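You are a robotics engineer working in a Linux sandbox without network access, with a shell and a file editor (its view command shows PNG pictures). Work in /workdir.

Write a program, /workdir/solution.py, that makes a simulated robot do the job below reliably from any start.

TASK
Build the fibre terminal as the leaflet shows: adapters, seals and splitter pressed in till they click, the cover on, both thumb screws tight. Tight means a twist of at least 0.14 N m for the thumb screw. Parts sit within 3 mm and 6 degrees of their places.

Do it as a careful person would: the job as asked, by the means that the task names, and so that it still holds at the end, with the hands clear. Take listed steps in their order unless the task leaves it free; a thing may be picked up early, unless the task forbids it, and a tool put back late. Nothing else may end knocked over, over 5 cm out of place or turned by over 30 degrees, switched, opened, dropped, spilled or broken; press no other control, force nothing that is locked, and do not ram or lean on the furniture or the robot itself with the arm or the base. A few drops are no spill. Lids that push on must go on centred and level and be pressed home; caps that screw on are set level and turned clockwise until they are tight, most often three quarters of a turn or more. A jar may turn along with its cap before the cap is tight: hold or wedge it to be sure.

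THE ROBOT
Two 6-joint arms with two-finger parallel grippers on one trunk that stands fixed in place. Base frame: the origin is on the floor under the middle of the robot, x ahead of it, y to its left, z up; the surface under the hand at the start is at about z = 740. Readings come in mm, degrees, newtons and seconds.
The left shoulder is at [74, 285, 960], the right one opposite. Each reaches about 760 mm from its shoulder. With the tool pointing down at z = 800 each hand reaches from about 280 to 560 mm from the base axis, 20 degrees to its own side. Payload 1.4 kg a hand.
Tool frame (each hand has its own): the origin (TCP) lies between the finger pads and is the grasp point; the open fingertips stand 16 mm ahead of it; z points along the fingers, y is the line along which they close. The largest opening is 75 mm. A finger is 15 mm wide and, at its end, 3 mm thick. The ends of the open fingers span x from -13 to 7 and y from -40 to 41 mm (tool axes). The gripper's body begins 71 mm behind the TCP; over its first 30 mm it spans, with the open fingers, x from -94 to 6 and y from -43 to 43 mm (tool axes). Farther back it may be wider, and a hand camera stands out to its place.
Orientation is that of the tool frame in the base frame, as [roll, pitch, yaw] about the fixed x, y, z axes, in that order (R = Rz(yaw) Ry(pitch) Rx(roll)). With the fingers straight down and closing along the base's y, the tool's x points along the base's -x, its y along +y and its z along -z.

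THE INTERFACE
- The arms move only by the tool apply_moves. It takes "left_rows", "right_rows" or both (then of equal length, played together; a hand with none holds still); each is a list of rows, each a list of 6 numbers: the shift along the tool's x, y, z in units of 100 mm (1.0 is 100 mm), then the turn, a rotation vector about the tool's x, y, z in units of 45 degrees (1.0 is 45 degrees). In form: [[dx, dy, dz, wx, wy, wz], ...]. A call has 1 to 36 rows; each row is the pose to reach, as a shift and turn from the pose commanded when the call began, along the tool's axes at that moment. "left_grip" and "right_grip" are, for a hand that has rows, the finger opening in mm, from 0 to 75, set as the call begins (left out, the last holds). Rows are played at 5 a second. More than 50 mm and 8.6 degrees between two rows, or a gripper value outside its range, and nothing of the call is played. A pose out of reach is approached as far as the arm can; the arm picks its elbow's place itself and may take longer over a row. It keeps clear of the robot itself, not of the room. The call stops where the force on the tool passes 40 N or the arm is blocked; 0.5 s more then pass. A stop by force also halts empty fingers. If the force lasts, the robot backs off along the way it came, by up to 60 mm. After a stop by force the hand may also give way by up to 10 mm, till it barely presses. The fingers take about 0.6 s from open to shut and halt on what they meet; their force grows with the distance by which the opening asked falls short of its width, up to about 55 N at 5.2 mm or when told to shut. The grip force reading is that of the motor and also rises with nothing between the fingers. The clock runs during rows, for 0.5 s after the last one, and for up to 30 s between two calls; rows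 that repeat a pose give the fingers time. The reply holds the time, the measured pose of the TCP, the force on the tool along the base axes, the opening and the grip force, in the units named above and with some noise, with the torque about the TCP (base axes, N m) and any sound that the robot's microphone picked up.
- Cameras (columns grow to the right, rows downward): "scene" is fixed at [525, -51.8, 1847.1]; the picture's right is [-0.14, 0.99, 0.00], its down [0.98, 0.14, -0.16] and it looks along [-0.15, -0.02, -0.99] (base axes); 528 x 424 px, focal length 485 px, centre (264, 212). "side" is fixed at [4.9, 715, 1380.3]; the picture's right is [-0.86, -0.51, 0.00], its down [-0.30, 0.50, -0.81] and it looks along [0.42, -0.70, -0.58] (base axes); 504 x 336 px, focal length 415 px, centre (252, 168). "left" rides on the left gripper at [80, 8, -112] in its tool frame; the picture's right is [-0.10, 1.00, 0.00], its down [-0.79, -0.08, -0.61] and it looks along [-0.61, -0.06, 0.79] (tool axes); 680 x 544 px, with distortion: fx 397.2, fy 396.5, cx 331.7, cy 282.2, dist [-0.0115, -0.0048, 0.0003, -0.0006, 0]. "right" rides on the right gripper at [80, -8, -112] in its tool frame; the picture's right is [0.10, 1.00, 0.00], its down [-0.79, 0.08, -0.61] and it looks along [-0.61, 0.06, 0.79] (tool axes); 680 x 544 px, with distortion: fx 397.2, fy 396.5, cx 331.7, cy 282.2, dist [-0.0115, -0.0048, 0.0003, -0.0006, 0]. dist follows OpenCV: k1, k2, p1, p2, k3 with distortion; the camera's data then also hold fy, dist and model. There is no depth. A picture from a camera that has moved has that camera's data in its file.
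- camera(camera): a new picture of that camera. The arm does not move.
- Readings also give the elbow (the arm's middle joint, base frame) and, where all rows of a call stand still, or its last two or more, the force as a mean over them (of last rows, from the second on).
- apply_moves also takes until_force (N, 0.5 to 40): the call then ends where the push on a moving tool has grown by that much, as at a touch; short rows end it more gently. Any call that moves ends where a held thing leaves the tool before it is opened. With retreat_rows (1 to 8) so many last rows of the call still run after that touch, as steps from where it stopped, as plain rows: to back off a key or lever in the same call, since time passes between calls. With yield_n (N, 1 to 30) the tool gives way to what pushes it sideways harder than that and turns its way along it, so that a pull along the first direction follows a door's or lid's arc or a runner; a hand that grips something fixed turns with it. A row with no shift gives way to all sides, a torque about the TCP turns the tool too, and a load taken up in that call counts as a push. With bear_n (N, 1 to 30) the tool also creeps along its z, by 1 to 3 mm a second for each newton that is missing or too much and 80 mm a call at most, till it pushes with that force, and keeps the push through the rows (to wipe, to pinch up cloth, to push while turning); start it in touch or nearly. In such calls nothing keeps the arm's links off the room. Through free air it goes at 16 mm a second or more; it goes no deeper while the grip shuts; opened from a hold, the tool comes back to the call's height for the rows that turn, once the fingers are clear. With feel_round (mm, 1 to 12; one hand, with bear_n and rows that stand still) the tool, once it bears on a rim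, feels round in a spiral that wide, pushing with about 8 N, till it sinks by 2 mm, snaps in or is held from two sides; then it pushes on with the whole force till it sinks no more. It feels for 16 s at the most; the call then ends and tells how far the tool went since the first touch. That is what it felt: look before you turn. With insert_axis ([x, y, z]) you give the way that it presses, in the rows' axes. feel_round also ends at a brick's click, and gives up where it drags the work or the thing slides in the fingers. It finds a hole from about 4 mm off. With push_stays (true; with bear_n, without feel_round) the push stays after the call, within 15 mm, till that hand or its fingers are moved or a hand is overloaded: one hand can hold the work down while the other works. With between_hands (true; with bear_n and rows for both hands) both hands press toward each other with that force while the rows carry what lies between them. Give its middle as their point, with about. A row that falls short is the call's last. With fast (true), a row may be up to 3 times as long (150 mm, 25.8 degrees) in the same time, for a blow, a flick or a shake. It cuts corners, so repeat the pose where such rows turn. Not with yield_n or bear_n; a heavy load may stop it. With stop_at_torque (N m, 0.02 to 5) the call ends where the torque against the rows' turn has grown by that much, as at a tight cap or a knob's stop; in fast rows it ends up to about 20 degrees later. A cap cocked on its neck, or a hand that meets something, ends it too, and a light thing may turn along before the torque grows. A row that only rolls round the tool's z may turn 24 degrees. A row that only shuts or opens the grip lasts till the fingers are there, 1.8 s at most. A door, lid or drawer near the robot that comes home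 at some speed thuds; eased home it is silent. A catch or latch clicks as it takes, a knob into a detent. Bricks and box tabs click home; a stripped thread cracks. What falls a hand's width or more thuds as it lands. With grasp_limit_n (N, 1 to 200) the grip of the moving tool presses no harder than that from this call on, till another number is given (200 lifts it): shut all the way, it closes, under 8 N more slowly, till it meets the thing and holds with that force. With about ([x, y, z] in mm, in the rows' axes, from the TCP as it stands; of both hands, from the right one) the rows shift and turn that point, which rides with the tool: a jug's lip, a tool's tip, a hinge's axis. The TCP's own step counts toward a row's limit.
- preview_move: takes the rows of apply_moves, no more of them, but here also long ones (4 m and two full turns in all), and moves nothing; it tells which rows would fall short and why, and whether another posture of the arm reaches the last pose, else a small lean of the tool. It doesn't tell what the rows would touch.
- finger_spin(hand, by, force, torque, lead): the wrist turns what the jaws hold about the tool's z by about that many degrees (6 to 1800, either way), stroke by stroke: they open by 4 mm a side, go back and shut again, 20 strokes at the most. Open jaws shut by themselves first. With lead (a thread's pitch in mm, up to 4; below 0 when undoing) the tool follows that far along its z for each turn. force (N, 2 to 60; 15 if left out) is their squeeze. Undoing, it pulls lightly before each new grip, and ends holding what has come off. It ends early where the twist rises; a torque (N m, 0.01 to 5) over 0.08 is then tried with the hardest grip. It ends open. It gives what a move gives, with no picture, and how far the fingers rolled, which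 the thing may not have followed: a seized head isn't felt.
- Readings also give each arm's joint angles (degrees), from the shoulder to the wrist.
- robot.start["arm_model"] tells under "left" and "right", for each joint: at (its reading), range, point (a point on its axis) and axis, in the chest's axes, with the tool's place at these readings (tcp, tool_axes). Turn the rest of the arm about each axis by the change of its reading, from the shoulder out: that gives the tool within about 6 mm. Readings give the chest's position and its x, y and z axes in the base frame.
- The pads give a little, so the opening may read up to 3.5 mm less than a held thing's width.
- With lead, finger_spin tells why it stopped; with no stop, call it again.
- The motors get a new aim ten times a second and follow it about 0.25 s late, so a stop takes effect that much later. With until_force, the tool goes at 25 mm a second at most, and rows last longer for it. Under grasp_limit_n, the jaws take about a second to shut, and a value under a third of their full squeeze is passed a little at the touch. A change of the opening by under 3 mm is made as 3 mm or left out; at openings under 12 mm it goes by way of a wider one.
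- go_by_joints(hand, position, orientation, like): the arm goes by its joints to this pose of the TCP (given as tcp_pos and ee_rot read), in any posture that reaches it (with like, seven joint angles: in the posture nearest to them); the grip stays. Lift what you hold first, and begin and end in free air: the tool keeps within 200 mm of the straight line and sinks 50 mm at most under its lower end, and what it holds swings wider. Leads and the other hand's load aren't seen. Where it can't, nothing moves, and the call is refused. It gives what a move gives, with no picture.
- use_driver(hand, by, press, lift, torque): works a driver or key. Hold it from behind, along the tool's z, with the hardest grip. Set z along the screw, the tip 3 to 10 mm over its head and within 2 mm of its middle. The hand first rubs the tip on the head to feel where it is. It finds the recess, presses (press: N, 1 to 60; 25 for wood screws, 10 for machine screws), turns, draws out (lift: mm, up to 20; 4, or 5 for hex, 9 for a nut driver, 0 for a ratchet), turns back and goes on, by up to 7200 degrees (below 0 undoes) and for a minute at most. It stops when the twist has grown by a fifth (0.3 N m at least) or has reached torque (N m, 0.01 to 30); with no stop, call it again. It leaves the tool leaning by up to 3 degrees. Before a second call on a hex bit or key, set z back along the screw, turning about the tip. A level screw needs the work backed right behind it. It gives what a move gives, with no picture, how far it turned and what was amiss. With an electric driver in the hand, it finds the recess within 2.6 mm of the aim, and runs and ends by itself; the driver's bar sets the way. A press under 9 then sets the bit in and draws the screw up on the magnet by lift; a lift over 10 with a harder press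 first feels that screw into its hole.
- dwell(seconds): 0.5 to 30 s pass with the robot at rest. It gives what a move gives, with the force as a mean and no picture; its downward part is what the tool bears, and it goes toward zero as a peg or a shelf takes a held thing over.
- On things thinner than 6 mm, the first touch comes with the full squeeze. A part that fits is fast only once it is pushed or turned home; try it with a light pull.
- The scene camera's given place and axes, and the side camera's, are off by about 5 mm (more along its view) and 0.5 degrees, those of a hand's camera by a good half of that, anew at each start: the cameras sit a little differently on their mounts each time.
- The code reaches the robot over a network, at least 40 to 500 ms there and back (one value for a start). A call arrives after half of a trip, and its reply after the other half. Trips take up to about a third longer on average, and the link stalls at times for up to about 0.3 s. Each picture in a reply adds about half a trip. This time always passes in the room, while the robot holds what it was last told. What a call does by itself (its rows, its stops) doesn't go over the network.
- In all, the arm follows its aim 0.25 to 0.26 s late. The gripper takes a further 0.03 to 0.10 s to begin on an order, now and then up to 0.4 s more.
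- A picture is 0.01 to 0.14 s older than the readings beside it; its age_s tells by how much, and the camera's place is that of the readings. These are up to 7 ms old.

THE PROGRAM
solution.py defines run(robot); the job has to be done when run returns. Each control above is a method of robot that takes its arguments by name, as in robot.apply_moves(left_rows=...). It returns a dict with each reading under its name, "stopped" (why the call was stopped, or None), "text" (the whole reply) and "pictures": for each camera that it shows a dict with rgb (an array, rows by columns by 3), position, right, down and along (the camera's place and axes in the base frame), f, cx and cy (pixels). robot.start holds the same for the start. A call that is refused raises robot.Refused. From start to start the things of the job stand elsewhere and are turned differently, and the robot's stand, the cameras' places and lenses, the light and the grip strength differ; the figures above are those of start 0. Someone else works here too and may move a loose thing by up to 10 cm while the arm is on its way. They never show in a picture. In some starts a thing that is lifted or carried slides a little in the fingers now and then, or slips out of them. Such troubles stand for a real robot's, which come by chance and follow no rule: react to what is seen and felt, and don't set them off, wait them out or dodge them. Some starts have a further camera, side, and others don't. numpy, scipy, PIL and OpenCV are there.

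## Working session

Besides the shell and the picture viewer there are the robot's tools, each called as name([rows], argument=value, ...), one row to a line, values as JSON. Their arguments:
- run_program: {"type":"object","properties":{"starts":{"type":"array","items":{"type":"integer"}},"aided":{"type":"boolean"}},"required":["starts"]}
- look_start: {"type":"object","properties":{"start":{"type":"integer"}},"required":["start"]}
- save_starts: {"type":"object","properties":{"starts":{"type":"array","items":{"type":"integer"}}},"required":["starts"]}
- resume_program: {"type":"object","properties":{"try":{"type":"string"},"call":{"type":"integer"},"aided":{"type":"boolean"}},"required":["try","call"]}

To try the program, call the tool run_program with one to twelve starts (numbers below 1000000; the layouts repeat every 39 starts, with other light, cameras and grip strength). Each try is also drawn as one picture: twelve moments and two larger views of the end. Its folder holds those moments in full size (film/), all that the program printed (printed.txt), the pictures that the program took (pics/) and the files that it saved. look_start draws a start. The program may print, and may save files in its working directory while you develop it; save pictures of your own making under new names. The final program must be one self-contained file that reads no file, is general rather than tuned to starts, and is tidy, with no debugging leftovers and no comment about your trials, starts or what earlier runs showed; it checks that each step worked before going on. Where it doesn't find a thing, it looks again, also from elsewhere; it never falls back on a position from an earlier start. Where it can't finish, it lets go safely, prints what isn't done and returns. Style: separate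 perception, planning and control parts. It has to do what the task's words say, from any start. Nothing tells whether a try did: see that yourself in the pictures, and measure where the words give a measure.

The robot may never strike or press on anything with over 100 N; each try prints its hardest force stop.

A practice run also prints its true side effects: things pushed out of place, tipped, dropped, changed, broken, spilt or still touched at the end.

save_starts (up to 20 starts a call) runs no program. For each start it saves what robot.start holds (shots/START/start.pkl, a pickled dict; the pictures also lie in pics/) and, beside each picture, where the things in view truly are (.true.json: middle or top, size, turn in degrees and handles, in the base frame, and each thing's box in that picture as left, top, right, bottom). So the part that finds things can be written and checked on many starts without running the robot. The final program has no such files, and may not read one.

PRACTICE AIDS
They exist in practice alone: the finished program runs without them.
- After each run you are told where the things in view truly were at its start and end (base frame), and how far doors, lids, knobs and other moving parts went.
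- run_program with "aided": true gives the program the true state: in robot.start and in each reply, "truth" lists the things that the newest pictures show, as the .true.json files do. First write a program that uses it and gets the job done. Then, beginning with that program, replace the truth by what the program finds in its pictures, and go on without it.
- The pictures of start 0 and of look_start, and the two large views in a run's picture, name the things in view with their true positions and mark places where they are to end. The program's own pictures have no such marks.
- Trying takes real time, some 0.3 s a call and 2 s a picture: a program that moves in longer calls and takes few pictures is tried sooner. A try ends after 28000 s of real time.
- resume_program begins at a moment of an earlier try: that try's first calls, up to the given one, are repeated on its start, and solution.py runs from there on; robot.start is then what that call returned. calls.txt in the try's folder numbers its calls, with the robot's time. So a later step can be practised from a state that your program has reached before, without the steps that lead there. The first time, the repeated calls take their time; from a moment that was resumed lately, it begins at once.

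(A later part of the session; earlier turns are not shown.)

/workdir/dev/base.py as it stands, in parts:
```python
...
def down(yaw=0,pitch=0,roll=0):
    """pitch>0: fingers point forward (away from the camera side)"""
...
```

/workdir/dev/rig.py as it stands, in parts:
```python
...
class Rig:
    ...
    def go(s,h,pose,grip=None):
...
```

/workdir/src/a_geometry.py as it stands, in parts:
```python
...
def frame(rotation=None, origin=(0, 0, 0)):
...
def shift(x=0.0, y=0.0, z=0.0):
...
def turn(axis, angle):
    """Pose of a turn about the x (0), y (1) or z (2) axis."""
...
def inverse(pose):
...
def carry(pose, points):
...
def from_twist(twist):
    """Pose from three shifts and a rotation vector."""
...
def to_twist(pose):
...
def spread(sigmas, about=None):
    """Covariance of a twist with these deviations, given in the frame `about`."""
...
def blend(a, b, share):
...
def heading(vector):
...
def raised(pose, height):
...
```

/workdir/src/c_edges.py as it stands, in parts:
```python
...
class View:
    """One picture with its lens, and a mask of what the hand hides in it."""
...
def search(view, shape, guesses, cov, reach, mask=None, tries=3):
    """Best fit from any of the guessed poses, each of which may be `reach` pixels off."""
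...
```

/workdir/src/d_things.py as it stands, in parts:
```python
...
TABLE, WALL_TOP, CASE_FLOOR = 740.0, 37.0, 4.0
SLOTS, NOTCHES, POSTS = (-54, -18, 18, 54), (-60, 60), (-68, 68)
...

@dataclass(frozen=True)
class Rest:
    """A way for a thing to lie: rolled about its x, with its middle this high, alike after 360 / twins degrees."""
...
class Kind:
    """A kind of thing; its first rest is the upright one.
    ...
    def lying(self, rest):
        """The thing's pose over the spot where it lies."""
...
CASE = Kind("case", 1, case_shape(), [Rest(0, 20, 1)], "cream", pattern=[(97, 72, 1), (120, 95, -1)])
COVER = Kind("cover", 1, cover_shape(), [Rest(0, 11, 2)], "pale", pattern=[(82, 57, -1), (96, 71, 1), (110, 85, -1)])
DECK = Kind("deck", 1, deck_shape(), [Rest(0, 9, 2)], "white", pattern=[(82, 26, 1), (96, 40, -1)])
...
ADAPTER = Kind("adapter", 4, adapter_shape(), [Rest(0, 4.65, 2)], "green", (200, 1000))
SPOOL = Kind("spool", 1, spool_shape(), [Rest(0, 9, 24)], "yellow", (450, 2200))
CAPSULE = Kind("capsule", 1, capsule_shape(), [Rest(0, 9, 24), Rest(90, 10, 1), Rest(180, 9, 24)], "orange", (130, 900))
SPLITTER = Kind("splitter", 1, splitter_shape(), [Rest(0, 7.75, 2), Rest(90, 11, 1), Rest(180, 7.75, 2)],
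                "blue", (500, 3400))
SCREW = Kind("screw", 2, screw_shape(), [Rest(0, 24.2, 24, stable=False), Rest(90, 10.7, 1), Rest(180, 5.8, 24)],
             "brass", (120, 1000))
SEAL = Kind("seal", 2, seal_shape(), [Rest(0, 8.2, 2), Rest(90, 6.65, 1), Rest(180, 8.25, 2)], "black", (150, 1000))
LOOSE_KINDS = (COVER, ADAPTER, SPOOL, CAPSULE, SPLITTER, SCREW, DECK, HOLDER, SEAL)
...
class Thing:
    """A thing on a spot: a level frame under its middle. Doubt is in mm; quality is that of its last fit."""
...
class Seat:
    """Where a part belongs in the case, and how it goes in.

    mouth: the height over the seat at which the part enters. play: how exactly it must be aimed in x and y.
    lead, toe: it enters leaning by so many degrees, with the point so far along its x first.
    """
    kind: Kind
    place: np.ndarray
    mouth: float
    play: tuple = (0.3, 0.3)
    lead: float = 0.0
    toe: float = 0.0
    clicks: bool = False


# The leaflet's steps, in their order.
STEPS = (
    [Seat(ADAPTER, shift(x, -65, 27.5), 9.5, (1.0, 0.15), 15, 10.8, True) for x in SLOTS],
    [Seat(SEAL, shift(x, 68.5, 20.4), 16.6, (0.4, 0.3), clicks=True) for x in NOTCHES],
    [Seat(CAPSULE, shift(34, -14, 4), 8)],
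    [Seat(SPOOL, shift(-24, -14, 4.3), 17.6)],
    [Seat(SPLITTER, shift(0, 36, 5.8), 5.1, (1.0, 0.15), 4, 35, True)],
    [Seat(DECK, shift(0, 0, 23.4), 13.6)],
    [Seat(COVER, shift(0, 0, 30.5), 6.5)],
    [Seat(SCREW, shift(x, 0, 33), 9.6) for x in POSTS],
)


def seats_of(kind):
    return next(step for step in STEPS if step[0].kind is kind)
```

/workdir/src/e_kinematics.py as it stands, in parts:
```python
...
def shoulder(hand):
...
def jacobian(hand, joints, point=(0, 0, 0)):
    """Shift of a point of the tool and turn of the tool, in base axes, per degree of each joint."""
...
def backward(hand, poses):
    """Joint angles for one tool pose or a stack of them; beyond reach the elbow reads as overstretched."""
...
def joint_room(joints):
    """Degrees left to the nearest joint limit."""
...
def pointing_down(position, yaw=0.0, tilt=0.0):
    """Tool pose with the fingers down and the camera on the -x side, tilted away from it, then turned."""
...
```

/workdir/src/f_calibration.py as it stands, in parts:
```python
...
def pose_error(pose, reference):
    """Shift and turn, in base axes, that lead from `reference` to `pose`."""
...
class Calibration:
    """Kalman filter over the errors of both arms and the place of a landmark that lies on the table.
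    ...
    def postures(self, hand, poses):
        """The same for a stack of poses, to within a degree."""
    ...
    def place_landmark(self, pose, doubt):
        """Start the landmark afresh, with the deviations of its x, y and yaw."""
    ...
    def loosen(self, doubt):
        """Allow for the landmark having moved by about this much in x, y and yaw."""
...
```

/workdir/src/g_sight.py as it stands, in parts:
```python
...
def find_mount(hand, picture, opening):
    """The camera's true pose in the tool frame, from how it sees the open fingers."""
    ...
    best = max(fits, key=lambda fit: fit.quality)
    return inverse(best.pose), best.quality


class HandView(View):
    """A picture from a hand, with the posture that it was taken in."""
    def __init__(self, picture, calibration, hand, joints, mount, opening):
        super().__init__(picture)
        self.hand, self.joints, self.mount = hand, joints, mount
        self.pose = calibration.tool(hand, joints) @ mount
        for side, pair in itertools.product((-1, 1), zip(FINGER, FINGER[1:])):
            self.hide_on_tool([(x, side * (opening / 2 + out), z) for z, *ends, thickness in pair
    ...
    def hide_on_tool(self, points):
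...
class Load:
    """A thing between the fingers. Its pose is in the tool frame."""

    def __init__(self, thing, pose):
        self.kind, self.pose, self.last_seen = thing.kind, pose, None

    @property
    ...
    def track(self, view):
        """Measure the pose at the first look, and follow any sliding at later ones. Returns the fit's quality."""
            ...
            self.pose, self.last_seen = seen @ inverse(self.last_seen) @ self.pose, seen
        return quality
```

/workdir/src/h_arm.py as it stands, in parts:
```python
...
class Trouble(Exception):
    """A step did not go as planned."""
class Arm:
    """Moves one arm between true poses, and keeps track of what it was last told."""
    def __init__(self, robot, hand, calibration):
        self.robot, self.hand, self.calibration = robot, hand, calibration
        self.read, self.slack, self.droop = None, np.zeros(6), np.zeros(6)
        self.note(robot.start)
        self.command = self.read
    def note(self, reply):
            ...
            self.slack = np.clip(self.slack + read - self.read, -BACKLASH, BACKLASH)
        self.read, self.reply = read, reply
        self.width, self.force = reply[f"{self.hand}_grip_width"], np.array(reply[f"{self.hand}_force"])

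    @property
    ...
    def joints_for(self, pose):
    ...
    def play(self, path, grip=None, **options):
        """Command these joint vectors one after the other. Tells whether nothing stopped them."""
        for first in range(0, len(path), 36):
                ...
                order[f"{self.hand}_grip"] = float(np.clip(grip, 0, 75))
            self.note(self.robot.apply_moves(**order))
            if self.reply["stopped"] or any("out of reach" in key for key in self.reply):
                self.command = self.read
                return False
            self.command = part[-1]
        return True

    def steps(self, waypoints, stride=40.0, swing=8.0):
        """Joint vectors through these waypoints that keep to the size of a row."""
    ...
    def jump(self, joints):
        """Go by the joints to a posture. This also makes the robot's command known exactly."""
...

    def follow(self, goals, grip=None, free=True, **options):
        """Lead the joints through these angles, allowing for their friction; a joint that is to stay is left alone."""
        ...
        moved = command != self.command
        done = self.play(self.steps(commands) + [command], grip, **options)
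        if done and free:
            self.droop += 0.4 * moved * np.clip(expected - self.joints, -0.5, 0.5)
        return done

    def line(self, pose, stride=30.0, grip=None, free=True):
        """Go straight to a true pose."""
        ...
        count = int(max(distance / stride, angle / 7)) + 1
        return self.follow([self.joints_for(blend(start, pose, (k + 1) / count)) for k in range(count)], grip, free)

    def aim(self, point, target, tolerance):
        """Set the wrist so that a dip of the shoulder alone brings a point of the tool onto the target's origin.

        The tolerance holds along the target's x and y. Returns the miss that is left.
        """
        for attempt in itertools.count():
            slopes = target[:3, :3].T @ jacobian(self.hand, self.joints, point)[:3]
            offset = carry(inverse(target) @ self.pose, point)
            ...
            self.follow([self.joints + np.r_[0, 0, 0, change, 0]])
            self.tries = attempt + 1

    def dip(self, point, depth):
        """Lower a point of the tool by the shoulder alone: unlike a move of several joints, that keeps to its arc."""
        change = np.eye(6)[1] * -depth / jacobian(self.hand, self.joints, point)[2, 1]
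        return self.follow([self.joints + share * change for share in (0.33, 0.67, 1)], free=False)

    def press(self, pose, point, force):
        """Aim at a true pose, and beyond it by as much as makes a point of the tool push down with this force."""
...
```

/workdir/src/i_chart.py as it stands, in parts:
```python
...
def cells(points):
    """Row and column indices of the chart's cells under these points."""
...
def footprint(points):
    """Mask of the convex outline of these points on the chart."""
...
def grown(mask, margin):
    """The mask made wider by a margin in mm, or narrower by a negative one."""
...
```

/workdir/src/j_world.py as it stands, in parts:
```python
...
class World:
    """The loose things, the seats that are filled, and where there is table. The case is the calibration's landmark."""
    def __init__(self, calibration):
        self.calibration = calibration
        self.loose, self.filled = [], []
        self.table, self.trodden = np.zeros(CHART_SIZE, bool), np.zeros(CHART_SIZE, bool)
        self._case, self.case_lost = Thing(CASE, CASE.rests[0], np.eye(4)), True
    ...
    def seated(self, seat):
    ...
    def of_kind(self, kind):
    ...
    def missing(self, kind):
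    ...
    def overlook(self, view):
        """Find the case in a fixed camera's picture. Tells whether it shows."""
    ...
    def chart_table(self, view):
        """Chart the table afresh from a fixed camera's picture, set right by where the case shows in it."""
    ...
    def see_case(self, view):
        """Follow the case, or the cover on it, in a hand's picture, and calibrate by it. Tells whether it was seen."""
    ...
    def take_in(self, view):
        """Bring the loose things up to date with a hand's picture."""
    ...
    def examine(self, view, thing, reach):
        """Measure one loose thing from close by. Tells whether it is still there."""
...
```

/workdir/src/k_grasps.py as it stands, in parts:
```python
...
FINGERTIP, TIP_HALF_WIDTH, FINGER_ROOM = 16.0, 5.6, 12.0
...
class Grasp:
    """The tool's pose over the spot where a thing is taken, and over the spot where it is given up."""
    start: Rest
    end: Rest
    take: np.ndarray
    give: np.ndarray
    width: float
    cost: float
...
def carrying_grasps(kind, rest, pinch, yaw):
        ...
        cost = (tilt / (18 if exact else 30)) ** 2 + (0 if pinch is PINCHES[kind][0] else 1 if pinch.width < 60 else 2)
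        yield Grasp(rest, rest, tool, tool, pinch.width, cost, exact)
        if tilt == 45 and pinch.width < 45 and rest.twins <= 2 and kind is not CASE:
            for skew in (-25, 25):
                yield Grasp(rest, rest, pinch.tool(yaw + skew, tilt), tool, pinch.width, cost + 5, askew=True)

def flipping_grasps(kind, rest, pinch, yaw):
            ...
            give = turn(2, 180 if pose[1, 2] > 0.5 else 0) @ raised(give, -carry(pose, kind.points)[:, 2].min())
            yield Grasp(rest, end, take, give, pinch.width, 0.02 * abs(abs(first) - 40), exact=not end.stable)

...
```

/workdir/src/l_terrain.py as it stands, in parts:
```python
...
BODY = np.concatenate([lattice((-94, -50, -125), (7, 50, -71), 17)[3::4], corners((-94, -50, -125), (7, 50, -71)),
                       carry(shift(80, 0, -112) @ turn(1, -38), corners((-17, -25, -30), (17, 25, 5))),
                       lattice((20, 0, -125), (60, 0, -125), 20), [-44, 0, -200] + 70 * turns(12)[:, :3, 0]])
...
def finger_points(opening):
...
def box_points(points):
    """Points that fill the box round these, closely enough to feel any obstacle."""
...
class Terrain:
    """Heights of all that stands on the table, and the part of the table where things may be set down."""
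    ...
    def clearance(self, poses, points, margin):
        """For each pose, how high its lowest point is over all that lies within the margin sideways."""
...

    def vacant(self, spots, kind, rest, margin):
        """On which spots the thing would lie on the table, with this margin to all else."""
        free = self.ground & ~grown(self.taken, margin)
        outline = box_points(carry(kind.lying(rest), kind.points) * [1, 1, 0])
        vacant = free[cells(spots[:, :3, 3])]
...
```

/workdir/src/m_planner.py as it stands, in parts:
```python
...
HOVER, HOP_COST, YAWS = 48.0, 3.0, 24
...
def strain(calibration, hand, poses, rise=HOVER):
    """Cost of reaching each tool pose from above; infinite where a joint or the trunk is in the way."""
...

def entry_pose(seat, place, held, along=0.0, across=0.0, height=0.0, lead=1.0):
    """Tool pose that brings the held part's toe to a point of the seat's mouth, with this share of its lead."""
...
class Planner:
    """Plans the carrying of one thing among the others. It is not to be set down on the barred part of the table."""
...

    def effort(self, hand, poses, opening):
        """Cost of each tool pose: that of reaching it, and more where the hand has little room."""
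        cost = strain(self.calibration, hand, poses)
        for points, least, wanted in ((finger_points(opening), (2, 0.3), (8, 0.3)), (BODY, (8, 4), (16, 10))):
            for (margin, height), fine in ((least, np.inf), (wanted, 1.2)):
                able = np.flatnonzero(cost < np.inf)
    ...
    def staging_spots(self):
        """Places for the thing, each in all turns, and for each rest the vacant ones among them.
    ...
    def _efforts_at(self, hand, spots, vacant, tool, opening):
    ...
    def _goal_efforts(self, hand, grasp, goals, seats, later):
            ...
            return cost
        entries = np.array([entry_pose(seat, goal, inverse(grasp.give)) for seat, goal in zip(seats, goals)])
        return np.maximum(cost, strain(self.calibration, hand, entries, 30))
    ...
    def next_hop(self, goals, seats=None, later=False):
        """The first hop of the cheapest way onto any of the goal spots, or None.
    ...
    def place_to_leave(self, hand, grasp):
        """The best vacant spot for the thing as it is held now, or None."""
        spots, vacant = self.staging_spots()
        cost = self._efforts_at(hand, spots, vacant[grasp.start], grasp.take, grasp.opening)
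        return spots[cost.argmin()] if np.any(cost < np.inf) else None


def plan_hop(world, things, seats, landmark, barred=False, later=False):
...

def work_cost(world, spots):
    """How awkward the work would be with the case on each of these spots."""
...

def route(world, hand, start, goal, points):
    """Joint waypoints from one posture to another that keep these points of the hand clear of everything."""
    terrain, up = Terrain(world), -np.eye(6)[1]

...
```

```bash
cd /workdir
python - <<'E'
import re
def sub(f,a,b,n=1):
    s=open(f).read(); assert a in s,(f,a); open(f,'w').write(s.replace(a,b,n))
# arm
f='src/h_arm.py'
sub(f,'''        self.read, self.slack, self.droop = None, np.zeros(6), np.zeros(6)
''','''        self.read, self.slack, self.droop, self.clicks = None, np.zeros(6), np.zeros(6), 0
''')
sub(f,'''        self.read, self.reply = read, reply
        self.width, self.force = reply[f"{self.hand}_grip_width"], np.array(reply[f"{self.hand}_force"])
''','''        self.read, self.width = read, reply[f"{self.hand}_grip_width"]
        self.clicks += any(sound in str(reply.get("heard")) for sound in ("snap", "click"))
        self.reply = {key: value for key, value in reply.items() if key not in ("pictures", "truth", "text")}  # DEV
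''')
sub(f,'''        """Command these joint vectors one after the other. Tells whether nothing stopped them."""''','''        """Command these joint vectors one after the other."""''')
sub(f,'''            self.note(self.robot.apply_moves(**order))
            if self.reply["stopped"] or any("out of reach" in key for key in self.reply):
                self.command = self.read
                return False
            self.command = part[-1]
        return True
''','''            reply = self.robot.apply_moves(**order)
            self.note(reply)
            if reply["stopped"] or any("out of reach" in key for key in reply):
                self.command = self.read
                raise Trouble(f"the {self.hand} arm stopped short: {reply['stopped'] or 'out of reach'}")
            self.command = part[-1]
''')
sub(f,'''        done = self.play(self.steps(commands) + [command], grip, **options)
        if done and free:
            self.droop += 0.4 * moved * np.clip(expected - self.joints, -0.5, 0.5)
        return done
''','''        self.play(self.steps(commands) + [command], grip)
        if free:
            self.droop += 0.4 * moved * np.clip(expected - self.joints, -0.5, 0.5)
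''')
sub(f,'def follow(self, goals, grip=None, free=True, **options):','def follow(self, goals, grip=None, free=True):')
sub(f,'''        return self.follow([self.joints_for(blend(start, pose, (k + 1) / count)) for k in range(count)], grip, free)
''','''        self.follow([self.joints_for(blend(start, pose, (k + 1) / count)) for k in range(count)], grip, free)

    def settle(self, pose, stride=10.0, tolerance=1.0):
        """Go straight to a true pose, and make up for what the joints fall short by."""
        self.line(pose, stride)
        for _ in range(3):
            if gap(self.pose, pose)[0] > tolerance:
                self.follow([self.joints_for(pose)])
''')
sub(f,'''            self.tries = attempt + 1
''','')
sub(f,'''        return self.follow([self.joints + share * change''','''        self.follow([self.joints + share * change''')
s=open(f).read(); i=s.index('    def press(')
s=s[:i]+'''    def press(self, poses, point, force):
        """Aim at these true poses in turn, and beyond them by as much as makes a point of the tool push down."""
        goals = []
        for joints in map(self.joints_for, poses):
            torque = -force * np.degrees(jacobian(self.hand, joints, point)[2]) / 1000
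            goals.append(joints + self.droop + np.degrees(torque / JOINT_STIFFNESS))
        self.play(self.steps(goals, stride=6) + goals[-1:])

    def grip(self, opening, **options):
        self.play([self.command] * 5, opening, **options)
'''
open(f,'w').write(s)
# grasps
f='src/k_grasps.py'
sub(f,'''    """The tool's pose over the spot where a thing is taken, and over the spot where it is given up."""
    start: Rest
    end: Rest
    take: np.ndarray
    give: np.ndarray
''','''    """The tool's pose over the spots where a thing is taken and given up, and the thing's pose in the tool frame."""
    start: Rest
    end: Rest
    take: np.ndarray
    give: np.ndarray
    held: np.ndarray
''')
sub(f,'''        yield Grasp(rest, rest, tool, tool, pinch.width, cost, exact)''','''        held = inverse(tool) @ kind.lying(rest)
        yield Grasp(rest, rest, tool, tool, held, pinch.width, cost, exact)''')
sub(f,'pinch.tool(yaw + skew, tilt), tool, pinch.width','pinch.tool(yaw + skew, tilt), tool, held, pinch.width')
sub(f,'''            yield Grasp(rest, end, take, give, pinch.width, 0.02''','''            held = inverse(take) @ kind.lying(rest) if end.stable else inverse(give)
            yield Grasp(rest, end, take, give, held, pinch.width, 0.02''')
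# planner
f='src/m_planner.py'
s=open(f).read(); i=s.index('def entry_pose'); j=s.index('@dataclass\nclass Hop')
s=s[:i]+'''def entry_pose(seat, place, held, offset=(0, 0, 0), lead=1.0):
    """Tool pose that puts the held part's toe this far from where it enters, with this share of its lead."""
    toe = shift(-seat.toe)
    return place @ shift(z=seat.mouth) @ shift(*offset) @ toe @ turn(1, -seat.lead * lead) @ inverse(held @ toe)


'''+s[j:]
s=s.replace('entry_pose(seat, goal, inverse(grasp.give))','entry_pose(seat, goal, grasp.held)')
s=s.replace('''def route(world, hand, start, goal, points):''','''def route(world, hand, start, goal, points, without=()):''').replace('terrain, up = Terrain(world), -np.eye(6)[1]','terrain, up = Terrain(world, without), -np.eye(6)[1]')
open(f,'w').write(s)
f='src/d_things.py'
sub(f,'''    lead, toe: it enters leaning by so many degrees, with the point so far along its x first.
''','''    push: the hardest push that it is given, in N.
    lead, toe: it enters leaning by so many degrees, with the point so far along its -x first.
''')
sub(f,'''    mouth: float
    play: tuple = (0.3, 0.3)
    lead: float = 0.0
    toe: float = 0.0
    clicks: bool = False
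''','''    mouth: float
    push: float
    clicks: bool = False
    play: tuple = (0.3, 0.3)
    lead: float = 0.0
    toe: float = 0.0
''')
s=open(f).read(); i=s.index('STEPS = ('); j=s.index('def seats_of')
s=s[:i]+'''STEPS = (
    [Seat(ADAPTER, shift(x, -65, 27.5), 9.5, 32, True, (1.0, 0.15), 15, 10.8) for x in SLOTS],
    [Seat(SEAL, shift(x, 68.5, 20.4), 16.6, 32, True, (0.4, 0.3)) for x in NOTCHES],
    [Seat(CAPSULE, shift(34, -14, 4), 8, 8)],
    [Seat(SPOOL, shift(-24, -14, 4.3), 17.6, 4)],
    [Seat(SPLITTER, shift(0, 36, 5.8), 5.1, 32, True, (1.0, 0.15), 4, 35)],
    [Seat(DECK, shift(0, 0, 23.4), 13.6, 4)],
    [Seat(COVER, shift(0, 0.3, 30.5), 6.5, 8)],
    [Seat(SCREW, shift(x, 0, 33), 9.6, 4) for x in POSTS],
)


'''+s[j:]
open(f,'w').write(s)
f='src/j_world.py'
open(f,'a').write('''
    def standing_proud(self, view, seat, doubt):
        """By how much the part's highest corner is over its seated height; None where it doesn't show in the seat."""
        due, camera = self.seated(seat).pose, inverse(view.pose)
        guesses = [camera @ raised(due, height) for height in np.arange(-4 * (seat.kind is SCREW), seat.mouth, 3)]
        fit = search(view, seat.kind.shape, guesses, spread((doubt, doubt, 3, 2, 2, 1 + doubt / 2)), 3 + 4 * doubt)
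        moved = carry(view.pose @ fit.pose, seat.kind.points) - carry(due, seat.kind.points)
        trace("in seat", seat.kind.name, q=fit.quality, n=fit.count, off=to_twist(inverse(due) @ view.pose @ fit.pose), top=moved[:, 2].max())  # DEV
        return moved[:, 2].max() if fit.quality > 0.4 else None
''')
f='src/g_sight.py'
sub(f,'return inverse(best.pose), best.quality','return inverse(best.pose)')
sub(f,'''        self.hand, self.joints, self.mount = hand, joints, mount
''','''        self.hand, self.joints, self.mount = hand, joints, mount
        self.tag = ""  # DEV
''')
sub(f,'''    def __init__(self, thing, pose):
        self.kind, self.pose, self.last_seen = thing.kind, pose, None
''','''    def __init__(self, kind, grasp, pose):
        self.kind, self.grasp, self.pose, self.last_seen = kind, grasp, pose, None
''')
sub(f,'''        return quality
''','''        trace("held", self.kind.name, view.tag, q=quality, off=pose_error(self.pose, self.grasp.held), seen=pose_error(seen, self.grasp.held))  # DEV
        return quality
''')
E
cat > src/n_hand.py <<'E'
# =============================================================================
# Control: a hand at work
# =============================================================================

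FULL_SQUEEZE = 200.0
SQUEEZES = {CAPSULE: 20.0, SPOOL: 20.0, DECK: 28.0}
NUDGES = 0.45 * np.array([(0, 0, 0), (0, 1, 0), (0, -1, 0), (1, 0, 0), (-1, 0, 0), (1.4, 1.8, 0), (-1.4, -1.8, 0),
                          (-1.8, 1.4, 0), (1.8, -1.4, 0)])
PROUD = 1.8  # mm over its seat from which a part is not home


class Hand:
    """An arm with its camera, and the thing that it carries."""

    def __init__(self, robot, name, world):
        self.robot, self.name, self.world = robot, name, world
        self.arm, self.load, self.parked = Arm(robot, name, world.calibration), None, False
        self.home = backward(name, pointing_down((300, -450 * SIDES[name], 950)))
        self.mount = find_mount(name, robot.start["pictures"][name], self.arm.width)
        self.viewpoints = Viewpoints(self._view(robot.start))

    def _view(self, reply):
        return HandView(reply["pictures"][self.name], self.world.calibration, self.name, self.arm.joints,
                        self.mount, self.arm.width)

    def look(self, case_doubt=0.0):
        """Take a picture, and follow the load and the case in it. Returns it, and whether the case showed."""
        view = self._view(self.robot.camera(camera=self.name))
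        keep_view(self, view)  # DEV
        if self.load:
            self.load.track(view)
            view.hide_on_tool(self.load.points)
        if self.load and self.load.kind is CASE:
            return view, False
        self.world.calibration.loosen(case_doubt * np.array([1, 1, 0.6]))
        return view, self.world.see_case(view)

    def travel(self, joints, opening=None):
        """Go to a posture by a way that is clear of everything."""
        points, without = [BODY, finger_points(max(self.arm.width, opening or 0))], []
        if self.load:
            points.append(box_points(self.load.points))
            without = [self.world.case] * (self.load.kind is CASE)
        self.parked = False
        self.arm.follow(route(self.world, self.name, self.arm.joints, joints, np.concatenate(points), without), opening)

    def fly(self, pose, opening=None):
        self.travel(self.arm.joints_for(pose), opening)

    def rise(self, height=HOVER):
        """Go straight up, as far as the arm reaches."""
        poses = np.array([raised(self.arm.pose, step) for step in np.linspace(0, height, 7)])
        within = joint_room(self.world.calibration.postures(self.name, poses)) > 2
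        self.arm.line(poses[max(np.cumprod(within).sum() - 1, 0)], 12, free=False)

    def park(self):
        if not self.parked:
            self.travel(self.home, 75)
            self.arm.jump(self.home)
            self.parked = True

    def _measure(self, thing, reach):
        """Look at a thing from close by. Returns the picture."""
        view, case_seen = self.look()
        if thing.kind is CASE and not case_seen:
            self.world.case_lost = True
            raise Trouble("the case is not where it was")
        if thing.kind is not CASE and not self.world.examine(view, thing, reach):
            self.world.loose.remove(thing)
        return view

    def pick(self, hop):
        """Take a thing and lift it. Tells whether it lay as planned; if not, it is left alone."""
        arm, world, thing, grasp = self.arm, self.world, hop.thing, hop.grasp

        def tool():
            return (world.case if thing.kind is CASE else thing).spot @ hop.take

        def as_planned():
            return thing in world.things and thing.rest == grasp.start and np.all(np.less(gap(planned, tool()), (12, 12)))

        planned = tool()
        self.fly(raised(planned, HOVER), grasp.opening)
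        world.take_in(self._measure(thing, 5 + thing.doubt))
        if not as_planned() or Planner(world, thing).effort(self.name, tool()[None], grasp.opening, 0.5)[0] == np.inf:
            return False
        arm.settle(raised(tool(), 20), 15)
        self._measure(thing, 2)
        if not as_planned():
            self.rise(HOVER - 20)
            return False
        arm.settle(tool())
        arm.grip(0, grasp_limit_n=SQUEEZES.get(thing.kind, FULL_SQUEEZE))
        trace("gripped", thing.kind.name, width=arm.width, due=grasp.width, off=pose_error(arm.pose, tool()))  # DEV
        thing.doubt = 6.0
        if not max(grasp.width - 3.5, 1.2) < arm.width < grasp.width + 2:
            raise Trouble(f"the fingers did not close on the {thing.kind.name} as they should")
        self.load = Load(thing.kind, grasp, from_twist(to_twist(inverse(arm.pose) @ tool()) * [1, 0, 1, 0, 1, 0]) @ grasp.held)
        if thing.kind is not CASE:
            world.loose.remove(thing)
        self.rise()
        self.look()
        return True

    def release(self):
        opening, self.load = self.load.grasp.opening, None
        self.arm.grip(opening)
        self.rise()

    def put(self, spot, rest, give):
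        """Set the load down on a spot, over which the tool is to have the pose `give`."""
        arm, world, load = self.arm, self.world, self.load
        tool = spot @ give @ load.grasp.held @ inverse(load.pose)
        self.fly(raised(tool, HOVER))
        if load.kind is not CASE:
            world.take_in(self.look()[0])
        if not Terrain(world, [world.case] * (load.kind is CASE)).vacant(spot[None], load.kind, rest, 3, False)[0]:
            raise Trouble(f"the place for the {load.kind.name} is taken")
        tool = spot @ give @ load.grasp.held @ inverse(load.pose)
        arm.line(raised(tool, 10), 15)
        arm.line(raised(tool, -1.5), 5, free=False)
        self.release()
        if load.kind is CASE:
            world.calibration.place_landmark(spot, (5, 5, 3))
            self._measure(world.case, 0)
        else:
            world.loose.append(Thing(load.kind, rest, spot))
            world.take_in(self._measure(world.loose[-1], 8))

    def _sight_case(self, over):
        """Find the case anew from over a seat; past a load that hides it, from beside."""
        aside = [over @ shift(x, y) for x in (0, -60, 60, 120) for y in (130, -130)] * (self.load.kind is COVER)
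        planner = Planner(self.world, None)
        aside = [pose for pose in aside if strain(planner.calibration, self.name, pose[None], 0)[0] < np.inf
                 and planner.terrain.clearance(pose[None], box_points(self.load.points), 12)[0] > 10]
        before = self.world.case.spot
        for pose in aside[:4] or [over]:
            self.fly(pose)
            if self.look(3)[1]:
                if np.any(np.greater(gap(before, self.world.case.spot), (15, 8))):
                    raise Trouble("the case has been moved")
                return
        self.world.case_lost = True
        raise Trouble("the case is not where it was")

    def insert(self, seat, place):
        """Put the load into its seat, at this pose in the case's frame, and press it home."""
        arm, world, load = self.arm, self.world, self.load
        start, sink = np.array([2.0 * bool(seat.toe), 0, 0]), 8.0 if seat.kind is SCREW else 5.0

        def tool(offset, lead=1.0):
            return entry_pose(seat, world.case.spot @ place, load.pose, offset, lead)

        def mouth():
            return world.case.spot @ place @ shift(-seat.toe, 0, seat.mouth)

        def toe():
            return carry(load.pose, (-seat.toe, 0, 0))

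        def offset():
            return carry(inverse(mouth()) @ arm.pose, toe())

        self._sight_case(tool(start + 40 * Z))
        self.fly(tool(start + 40 * Z))
        arm.line(tool(start + 12 * Z), 12)
        for nudge in start + NUDGES * (3 if seat.kind is SCREW else 1):
            arm.line(tool(nudge + 0.6 * sink * Z), 8)
            self.look(0.5)
            miss = arm.aim(toe(), mouth() @ shift(*nudge), seat.play)
            before = offset()  # DEV
            arm.dip(toe(), offset()[2] + sink)
            trace("tap", nudge=nudge, miss=miss, before=before, after=offset())  # DEV
            if offset()[2] < -0.45 * sink:
                break
            self.rise(10)
        else:
            raise Trouble(f"the {seat.kind.name} does not enter its seat")
        x, y, _ = offset()
        if seat.toe:
            arm.follow([arm.joints_for(tool((x - along, y, -sink))) for along in (1.7, 3.3, 5)], free=False)
            arm.follow([arm.joints_for(tool((x - 5, y, -sink), lead)) for lead in (0.8, 0.6, 0.4, 0.2, 0)], free=False)
            x, y, _ = offset()
        clicks, home = arm.clicks, tool((x, y, -seat.mouth), 0)
        arm.line(home, 4, free=False)
        self._press(home, load.pose[:3, 3], seat, clicks)
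        trace("pressed", offset=offset() + seat.mouth * Z, clicks=arm.clicks - clicks)  # DEV
        self.release()
        self._confirm(seat, arm.clicks > clicks)

    def _press(self, pose, point, seat, clicks):
        """Push ever harder, till the seat clicks or has had its hardest push; then ease off."""
        for force in np.arange(4, seat.push + 1, 4):
            self.arm.press([pose], point, force)
            trace("press", force=force, off=pose_error(self.arm.pose, pose)[:3], read=self.arm.reply[self.name + "_force"], heard=self.arm.reply.get("heard"))  # DEV
            if self.arm.clicks > clicks:
                break
        self.arm.press([pose], point, 0)

    def _confirm(self, seat, clicked):
        """Check by eye that a part which was let go sits in its seat."""
        view = self._view(self.robot.camera(camera=self.name))
        keep_view(self, view)  # DEV
        self.world.calibration.loosen((3, 3, 2))
        case_seen = seat.kind is not COVER and self.world.see_case(view)
        proud = self.world.standing_proud(view, seat, 0.5 if case_seen else 3)
        if proud is None and not clicked:
            raise Trouble(f"the {seat.kind.name} does not show in its seat")
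        self.world.filled.append(seat)
        if not clicked and (seat.clicks or proud > PROUD):
            self.world.proud.append(seat)
        if seat.kind is COVER:
            self.world.see_case(view)

    def push_home(self, seat, pose):
        """Press on a part that stands in its seat with the shut fingertips, whose pose is given in the case's frame."""
        arm, world, clicks = self.arm, self.world, self.arm.clicks
        self.fly(raised(world.case.spot @ pose, HOVER), 0)
        if not self.look(3)[1]:
            world.case_lost = True
            raise Trouble("the case is not where it was")
        arm.settle(raised(world.case.spot @ pose, seat.mouth + 4))
        arm.line(world.case.spot @ pose, 4, free=False)
        self._press(world.case.spot @ pose, (0, 0, FINGERTIP), replace(seat, push=max(seat.push, 20)), clicks)
        self.rise()
        arm.grip(50)
        world.filled.remove(seat)
        world.proud.remove(seat)
        self._confirm(seat, arm.clicks > clicks)


SCREW_PITCH, SCREW_TRAVEL, SCREW_OPENING, SCREW_PUSH = 0.8, 5.0, 35.0, 10.0
FREE_LAG, TWIST_PER_LAG = 0.9, np.radians(JOINT_STIFFNESS[5])  # degrees at most; N m a degree
SNUG, TIGHT, AIMED_AT = 0.12, 0.20, 0.28  # N m


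class Screwing:
    """Turns a thumb screw down stroke by stroke. The twist is felt by how far the wrist lags behind its command."""

    def __init__(self, hand, seat, yaws):
        self.hand, self.arm, self.world, self.seat, self.yaws = hand, hand.arm, hand.world, seat, yaws
        self.turned, self.lags = 0.0, []

    def _tool(self, yaw):
        sunk = min(SCREW_PITCH * self.turned / 360, SCREW_TRAVEL)
        return screwing_pose(raised(self.world.case.spot @ self.seat.place, -sunk), yaw)

    def _turn(self, yaws):
        """Turn through these yaws, bearing down so that the case stays put. Returns the twist at their end."""
        arm, before = self.arm, self.arm.command[5]
        arm.press([self._tool(yaw) for yaw in yaws], (0, 0, 0), SCREW_PUSH)
        self.lags.append((arm.command - arm.read)[5] * np.sign(arm.command[5] - before))
        return (self.lags[-1] - min(np.median(self.lags), FREE_LAG)) * TWIST_PER_LAG

    def _stroke(self, firm):
        """Take hold, turn clockwise and let go. A light hold slips before it can harm the thread."""
        arm, (high, low) = self.arm, self.yaws
        yaws = np.arange(high - 3.5, max(low, high - 70), -3.5) if firm else np.arange(high - 7.5, low, -7.5)
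        arm.settle(self._tool(high))
        arm.grip(0, grasp_limit_n=FULL_SQUEEZE if firm else 30)
        if not 17 < arm.width < 25:
            raise Trouble("the fingers did not close on the screw's head")
        twists = []
        for part in np.array_split(yaws, len(yaws) if firm else len(yaws) // 6):
            twists.append(self._turn(part))
            if twists[-1] > (AIMED_AT if firm else SNUG):
                break
        trace("stroke", firm=firm, turned=self.turned, twists=np.array(twists), lag=np.median(self.lags), width=arm.width)  # DEV
        self.turned += high - part[-1]
        arm.press([self._tool(part[-1] + 2)], (0, 0, 0), 0)
        arm.grip(SCREW_OPENING)
        return max(twists), part[-1]

    def run(self):
        hand, high, firm = self.hand, self.yaws[0], False
        hand.fly(raised(self._tool(high), 30), SCREW_OPENING)
        while self.turned < 12 * 360:
            if not hand.look(1.5)[1]:
                self.world.case_lost = True
                raise Trouble("the cover is not where it was")
            twist, yaw = self._stroke(firm)
            if firm and twist > TIGHT:
                hand.rise(30)
                return
            firm = twist > SNUG
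            self.arm.follow([self.arm.joints_for(self._tool(back)) for back in np.arange(high, yaw, -7.5)[::-1]])
        raise Trouble("the screw does not get tight")
E
cat > src/o_job.py <<'E'
# =============================================================================
# The job
# =============================================================================


class GiveUp(Exception):
    """A step has failed too often."""


class Job:
    """Decides what is to be done next, and picks up the pieces when it goes wrong."""

    def __init__(self, robot):
        self.robot, self.world = robot, World(Calibration())
        self.hands = {name: Hand(robot, name, self.world) for name in SIDES}
        self.tight = []

    def use(self, name):
        """This hand, with the other one out of its way."""
        for hand in self.hands.values():
            if hand.name != name:
                hand.park()
        return self.hands[name]

    def persist(self, step, failures=8, rounds=40):
        """Repeat a step till it tells that nothing of it is left to do."""
        for _ in range(rounds):
            checkpoint(self)  # DEV
            try:
                if self.world.case_lost:
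                    self.survey()
                if step():
                    return
            except (Trouble, self.robot.Refused) as trouble:
                trace("TROUBLE", str(trouble))  # DEV
                failures -= 1
                if not failures:
                    raise GiveUp(trouble) from None
                self.recover()
        raise GiveUp("a step did not come to an end")

    def recover(self):
        """Get both hands clear and empty, and their commands known again."""
        for hand in self.hands.values():
            for _ in range(0 if hand.parked else 3):
                try:
                    self._free(hand)
                    break
                except (Trouble, self.robot.Refused) as trouble:
                    trace("TROUBLE in recovery", str(trouble))  # DEV
                    continue

    def _free(self, hand):
        arm, load = hand.arm, hand.load
        if load and arm.width < max(load.grasp.width - 6, 1.2):
            self.world.case_lost |= load.kind is CASE
            self.world.last_lost, hand.load, load = arm.pose[:2, 3], None, None
        if not load:
            arm.grip(min(arm.width + FINGER_ROOM, 75))
        hand.rise(np.clip(TABLE + 110 - arm.pose[2, 3], 0, 70))
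        arm.jump(arm.read)
        self.world.calibration.loosen((3, 3, 2))
        if load:
            middle = carry(arm.pose, load.points.mean(0))
            thing = self.world.case if load.kind is CASE else Thing(load.kind, load.grasp.start, shift(*middle))
            way = Planner(self.world, thing).place_to_leave(hand.name, load.grasp)
            if way is None:
                raise Trouble(f"there is no room to set the {load.kind.name} down")
            hand.put(*way)

    def get_bearings(self):
        """Find the case and the table from above, then learn each arm's errors from looks at the case."""
        for hand in self.hands.values():
            hand.arm.jump(hand.home)
            hand.parked = True
        scene = View(self.robot.camera(camera="scene")["pictures"]["scene"])
        self.world.overlook(scene)
        self.world.chart_table(scene)
        for name in SIDES:
            self.persist(lambda: self._calibrate(self.use(name)))
        self.world.chart_table(scene)

    def _calibrate(self, hand):
        hand.viewpoints.unused[:] = True
        seen = 0
        for pose in hand.viewpoints.of_case(self.world, 7):
            hand.fly(pose, 75)
            seen += hand.look()[1]
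        if seen < 4:
            self.world.case_lost = True
            raise Trouble("the case is not where it was")
        return True

    def survey(self, kinds=()):
        """Look round, first where something was last lost, till the case and all things of these kinds are found."""
        world, points = self.world, Viewpoints.POINTS
        interest = (Terrain(world).height[cells(points)] < TABLE + 70).astype(float)
        if world.last_lost is not None:
            interest *= 1 + 30 * np.exp(-np.sum((points[:, :2] - world.last_lost) ** 2, 1) / 2 / 80 ** 2)
        for hand in self.hands.values():
            hand.viewpoints.unused[:] = True
        for _ in range(30):
            if not world.case_lost and all(world.missing(kind) <= 0 for kind in kinds):
                return True
            offers = {name: hand.viewpoints.best(world, interest) for name, hand in self.hands.items()}
            name = max(offers, key=lambda name: offers[name][0] * (1 if self.hands[name].parked else 3))
            hand, (_, index, shown) = self.use(name), offers[name]
            hand.viewpoints.unused[index] = False
            hand.fly(hand.viewpoints.poses[index], 75)
            world.take_in(hand.look()[0])
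            interest[shown] *= 0.1
        return False

    def carry_out(self, hop, seats=None):
        """Make one hop. Tells whether the thing was moved."""
        trace("HOP", hop.thing.kind.name, hop.hand, cost=hop.cost, at=hop.thing.middle, rolls=(hop.grasp.start.roll, hop.grasp.end.roll), tilt=-np.degrees(np.arcsin(hop.grasp.take[2, 0])), askew=hop.grasp.askew, goal=hop.goal, to=hop.spot[:2, 3])  # DEV
        hand, place = self.use(hop.hand), inverse(self.world.case.spot) @ hop.spot
        if not hand.pick(hop):
            trace("not as planned")  # DEV
            return False
        if seats and hop.goal is not None:
            hand.insert(seats[hop.goal], place)
        else:
            hand.put(hop.spot, hop.grasp.end, hop.grasp.give)
        return True

    def place_case(self):
        """Move the case to where both hands can work in it, after clearing that place."""
        world, choice = self.world, None

        def step():
            nonlocal choice
            choice = choice or case_place(world)
            if choice is None:
                return True
            spot, in_way = choice
            in_way[:] = [thing for thing in in_way if thing in world.loose]
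            if in_way:
                barred = grown(footprint(carry(spot, CASE.points)), 10)
                hop = plan_hop(world, in_way[:1], seats_of(in_way[0].kind), spot, barred, later=True)
            else:
                hop = Planner(world, world.case).next_hop(spot[None])
            if hop is None:
                choice = None
                raise Trouble("there is no way to move the case")
            return self.carry_out(hop) and hop.goal is not None

        self.persist(step, failures=4)

    def fill(self, seats):
        """Bring one of a step's parts nearer to its seat. Tells whether all of them are home."""
        world, kind = self.world, seats[0].kind
        if world.proud:
            name, pose = pushing_plan(world, world.proud[0])
            self.use(name).push_home(world.proud[0], pose)
            if world.proud:
                raise Trouble(f"the {kind.name} does not go home")
            return False
        seats = [seat for seat in seats if seat not in world.filled]
        if not seats:
            return True
        if not world.of_kind(kind) and not self.survey([kind]):
            raise Trouble(f"a {kind.name} is not to be found")
        hop = plan_hop(world, world.of_kind(kind), seats, world.case.spot)
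        if hop is None:
            raise Trouble(f"there is no way to bring the {kind.name} to its seat")
        self.carry_out(hop, seats)
        return False

    def tighten(self, seat):
        if seat not in self.tight:
            name, yaws = screwing_plan(self.world, seat)
            trace("SCREW", name, yaws=yaws)  # DEV
            Screwing(self.use(name), seat, yaws).run()
            self.tight.append(seat)
        return True

    def look_round(self):
        self.persist(lambda: self.survey(LOOSE_KINDS) or True)

    def assemble(self):
        for seats in STEPS:
            self.persist(lambda: self.fill(seats))
        for seat in seats_of(SCREW):
            self.persist(lambda: self.tighten(seat), failures=3)

    def withdraw(self):
        self.recover()
        for hand in self.hands.values():
            try:
                hand.park()
            except (Trouble, self.robot.Refused) as trouble:
                print(f"The {hand.name} hand is not back at its side: {trouble}.")

    def left_to_do(self):
        seats = [seat for seat in itertools.chain(*STEPS) if seat not in self.world.filled or seat in self.world.proud]
        return ([f"fit a {seat.kind.name}" for seat in seats]
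                + ["tighten a screw" for seat in seats_of(SCREW) if seat not in self.tight])


def run(robot):
    return dev_run(robot)  # DEV
    job = Job(robot)
    try:
        job.get_bearings()
        job.look_round()
        job.place_case()
        job.assemble()
    except GiveUp as reason:
        print(f"Giving up: {reason}.")
    job.withdraw()
    print("Not done: " + ", ".join(job.left_to_do()) if job.left_to_do() else "The terminal is built.")
E
cat > src/z_dev.py <<'E'
# ---- development only -------------------------------------------------------
import os, pickle, time, traceback, glob
np.set_printoptions(linewidth=220, suppress=True, precision=2)
DEV = dict(calls=0, log=None, phase=0, t=0.0, t0=time.time(), truth=None)
RESUME = None
STOP_AFTER = None


def trace(*a, **k):
    if DEV["log"] is None:
        DEV["log"] = open("log.txt", "a")
    def show(v):
        try: return str(np.round(v, 2)) if not isinstance(v, (str, bool, type(None))) else str(v)
        except Exception: return str(v)
    print("%d" % DEV["calls"], *a, *["%s=%s" % (n, show(v)) for n, v in k.items()], file=DEV["log"], flush=True)


class Counting:
    def __init__(self, robot):
        self.robot, self.start, self.Refused = robot, robot.start, robot.Refused

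    def __getattr__(self, name):
        def call(**k):
            DEV["calls"] += 1
            reply = getattr(self.robot, name)(**k)
            DEV["t"] = reply.get("time_s", DEV["t"])
            if name == "camera":
                DEV["truth"], DEV["picture"] = reply.get("truth"), reply["pictures"][k["camera"]]
            if reply.get("heard") or reply.get("stopped"):
                trace("REPLY", heard=reply.get("heard"), stopped=reply.get("stopped"))
            return reply
        return call


def keep_view(hand, view):
    view.tag = "v%d" % DEV["calls"]
    os.makedirs("views", exist_ok=True)
    picture = {k: v for k, v in DEV["picture"].items() if k != "rgb"}
    pickle.dump(dict(picture=picture, hand=hand.name, joints=view.joints, mount=hand.mount, width=hand.arm.width, pose=view.pose,
                     case=hand.world.case.spot, truth=DEV["truth"], state=hand.world.calibration.state, load=hand.load and (hand.load.kind.name, hand.load.pose)),
                open("views/%d.pkl" % DEV["calls"], "wb"))


def _known():
    known = {name: value for name, value in globals().items() if isinstance(value, (type, Kind)) and getattr(value, "__module__", None) == Kind.__module__}
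    known.update({"seat%d" % k: seat for k, seat in enumerate(itertools.chain(*STEPS))})
    return known


def checkpoint(job):
    ids = {id(value): name for name, value in _known().items()}
    ids[id(job.robot)] = "robot"
    ids.update({id(hand.viewpoints): "viewpoints" for hand in job.hands.values()})
    class P(pickle.Pickler):
        def persistent_id(self, obj): return ids.get(id(obj))
    os.makedirs("ckpt", exist_ok=True)
    with open("ckpt/%d.pkl" % DEV["calls"], "wb") as f:
        P(f).dump((job, DEV["phase"], DEV["calls"]))
    trace("--- checkpoint", t=DEV["t"], real=time.time() - DEV["t0"], cpu=time.process_time())


def restore(path, robot):
    known = {**_known(), "robot": robot, "viewpoints": None}
    class U(pickle.Unpickler):
        def persistent_load(self, name): return known[name]
    job, DEV["phase"], DEV["calls"] = U(open(path, "rb")).load()
    for name, hand in job.hands.items():
        picture = dict(rgb=np.zeros((544, 680, 3)), f=397.2, cx=331.7, cy=282.2, position=(0, 0, 0), right=X, down=Y, along=Z)
        hand.viewpoints = Viewpoints(HandView(picture, job.world.calibration, name, hand.arm.joints, hand.mount, 75))
    return job


def dev_run(robot):
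    cv2.setNumThreads(1)
    robot = Counting(robot)
    job = restore(glob.glob("/workdir/runs/%s/ckpt/%d.pkl" % RESUME)[0], robot) if RESUME else Job(robot)
    try:
        for DEV["phase"], phase in list(enumerate((job.get_bearings, job.look_round, job.place_case, job.assemble)))[DEV["phase"]:]:
            trace("=== PHASE", phase.__name__)
            phase()
            if phase.__name__ == STOP_AFTER:
                break
    except GiveUp as reason:
        print(f"Giving up: {reason}.")
    except Exception:
        trace("CRASH", traceback.format_exc())
        print("CRASH", traceback.format_exc()[-300:])
        return
    checkpoint(job)
    job.withdraw()
    print("Not done: " + ", ".join(job.left_to_do()) if job.left_to_do() else "The terminal is built.")
E
cat > build.py <<'E'
"""python build.py dev [RESUME_DIR CALL] [stop=phase] | final"""
import glob,sys,re
mode=sys.argv[1];files=sorted(glob.glob('/workdir/src/*.py'))
if mode=='final': files=[f for f in files if 'z_dev' not in f]
parts=[open(f).read().rstrip('\n') for f in files]
text='\n\n\n'.join(parts)+'\n'
if mode=='final': text=''.join(l for l in text.splitlines(True) if not l.rstrip().endswith('# DEV'))
else:
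    text='import os\nos.environ["OMP_NUM_THREADS"]=os.environ["OPENBLAS_NUM_THREADS"]="1"\n'+text
    a=[x for x in sys.argv[2:] if '=' not in x]
    if a: text=text.replace('RESUME = None','RESUME = (%r, %d)'%(a[0],int(a[1])))
    for x in sys.argv[2:]:
        if x.startswith('stop='): text=text.replace('STOP_AFTER = None','STOP_AFTER = %r'%x[5:])
compile(text,'solution.py','exec');open('/workdir/solution.py','w').write(text);print(mode,len(text.splitlines()),'lines')
E
python - <<'E'
def sub(f,a,b,n=1):
    s=open(f).read(); assert a in s,(f,a); open(f,'w').write(s.replace(a,b,n))
f='/workdir/src/j_world.py'
sub(f,'''        self.loose, self.filled = [], []
''','''        self.loose, self.filled, self.proud, self.last_lost = [], [], [], None
''')
f='/workdir/src/l_terrain.py'
sub(f,'''    def vacant(self, spots, kind, rest, margin):
        """On which spots the thing would lie on the table, with this margin to all else."""
        free = self.ground & ~grown(self.taken, margin)
''','''    def vacant(self, spots, kind, rest, margin, charted=True):
        """On which spots the thing would lie on charted table, with this margin to all else."""
        free = (self.ground | (not charted)) & ~grown(self.taken, margin)
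''')
f='/workdir/src/m_planner.py'
sub(f,'''    def effort(self, hand, poses, opening):
        """Cost of each tool pose: that of reaching it, and more where the hand has little room."""
        cost = strain(self.calibration, hand, poses)
        for points, least, wanted in ((finger_points(opening), (2, 0.3), (8, 0.3)), (BODY, (8, 4), (16, 10))):
''','''    def effort(self, hand, poses, opening, care=1.0):
        """Cost of each tool pose: that of reaching it, and more where the hand has little room."""
        cost = strain(self.calibration, hand, poses)
        poses = raised(poses, 4 * (1 - care))
        for points, least, wanted in ((finger_points(opening), (2, 0.3), (8, 0.3)), (BODY, (8, 4), (16, 10))):
''')
sub(f,'''        """The best vacant spot for the thing as it is held now, or None."""
        spots, vacant = self.staging_spots()
        cost = self._efforts_at(hand, spots, vacant[grasp.start], grasp.take, grasp.opening)
        return spots[cost.argmin()] if np.any(cost < np.inf) else None
''','''        """The best vacant spot for the thing as it is held now, how it will lie there and the tool's pose; or None."""
        spots, vacant = self.staging_spots()
        rest, give = (grasp.end, grasp.give) if grasp.end.stable else (grasp.start, grasp.take)
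        cost = self._efforts_at(hand, spots, vacant[rest], give, grasp.opening)
        cost += np.linalg.norm(spots[:, :2, 3] - self.thing.middle[:2], axis=1) / 200
        return (spots[cost.argmin()], rest, give) if np.any(cost < np.inf) else None
''')
sub(f,'''def work_cost(world, spots):''','''def screwing_plan(world, seat):
    """The hand that can turn a screw by the longest strokes, and the yaws at which these begin and end."""
    plans, place = [], world.case.spot @ seat.place
    for hand in SIDES:
        yaws = heading(place[:3, 3] - shoulder(hand)) + np.arange(120, -121, -5)
        able = strain(world.calibration, hand, np.array([screwing_pose(place, yaw) for yaw in yaws]), 30) < 2.5
        runs = [list(run) for good, run in itertools.groupby(range(len(yaws)), able.__getitem__) if good]
        plans += [(len(run), hand, (yaws[run[0]], yaws[run[-1]])) for run in runs if len(run) > 10]
    if not plans:
        raise Trouble("no hand can turn the screw")
    return max(plans)[1:]


def pushing_plan(world, seat):
    """The hand that can best press on a part's top with its shut fingertips, and its pose in the case's frame."""
    top = carry(seat.place, (0, 0, seat.kind.points[:, 2].max()))
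    poses = np.array([pointing_down(top, yaw, tilt) @ shift(z=-FINGERTIP) for tilt in (0, 15, 30) for yaw in range(0, 360, 30)])
    costs = {hand: strain(world.calibration, hand, world.case.spot @ poses) + np.arange(len(poses)) // 12 for hand in SIDES}
    hand = min(costs, key=lambda hand: costs[hand].min())
    if costs[hand].min() == np.inf:
        raise Trouble(f"no hand can press on the {seat.kind.name}")
    return hand, poses[costs[hand].argmin()]


def work_cost(world, spots):''')
E
python build.py dev stop=look_round; python -c "
import solution"
```

```text
dev 2563 lines
```

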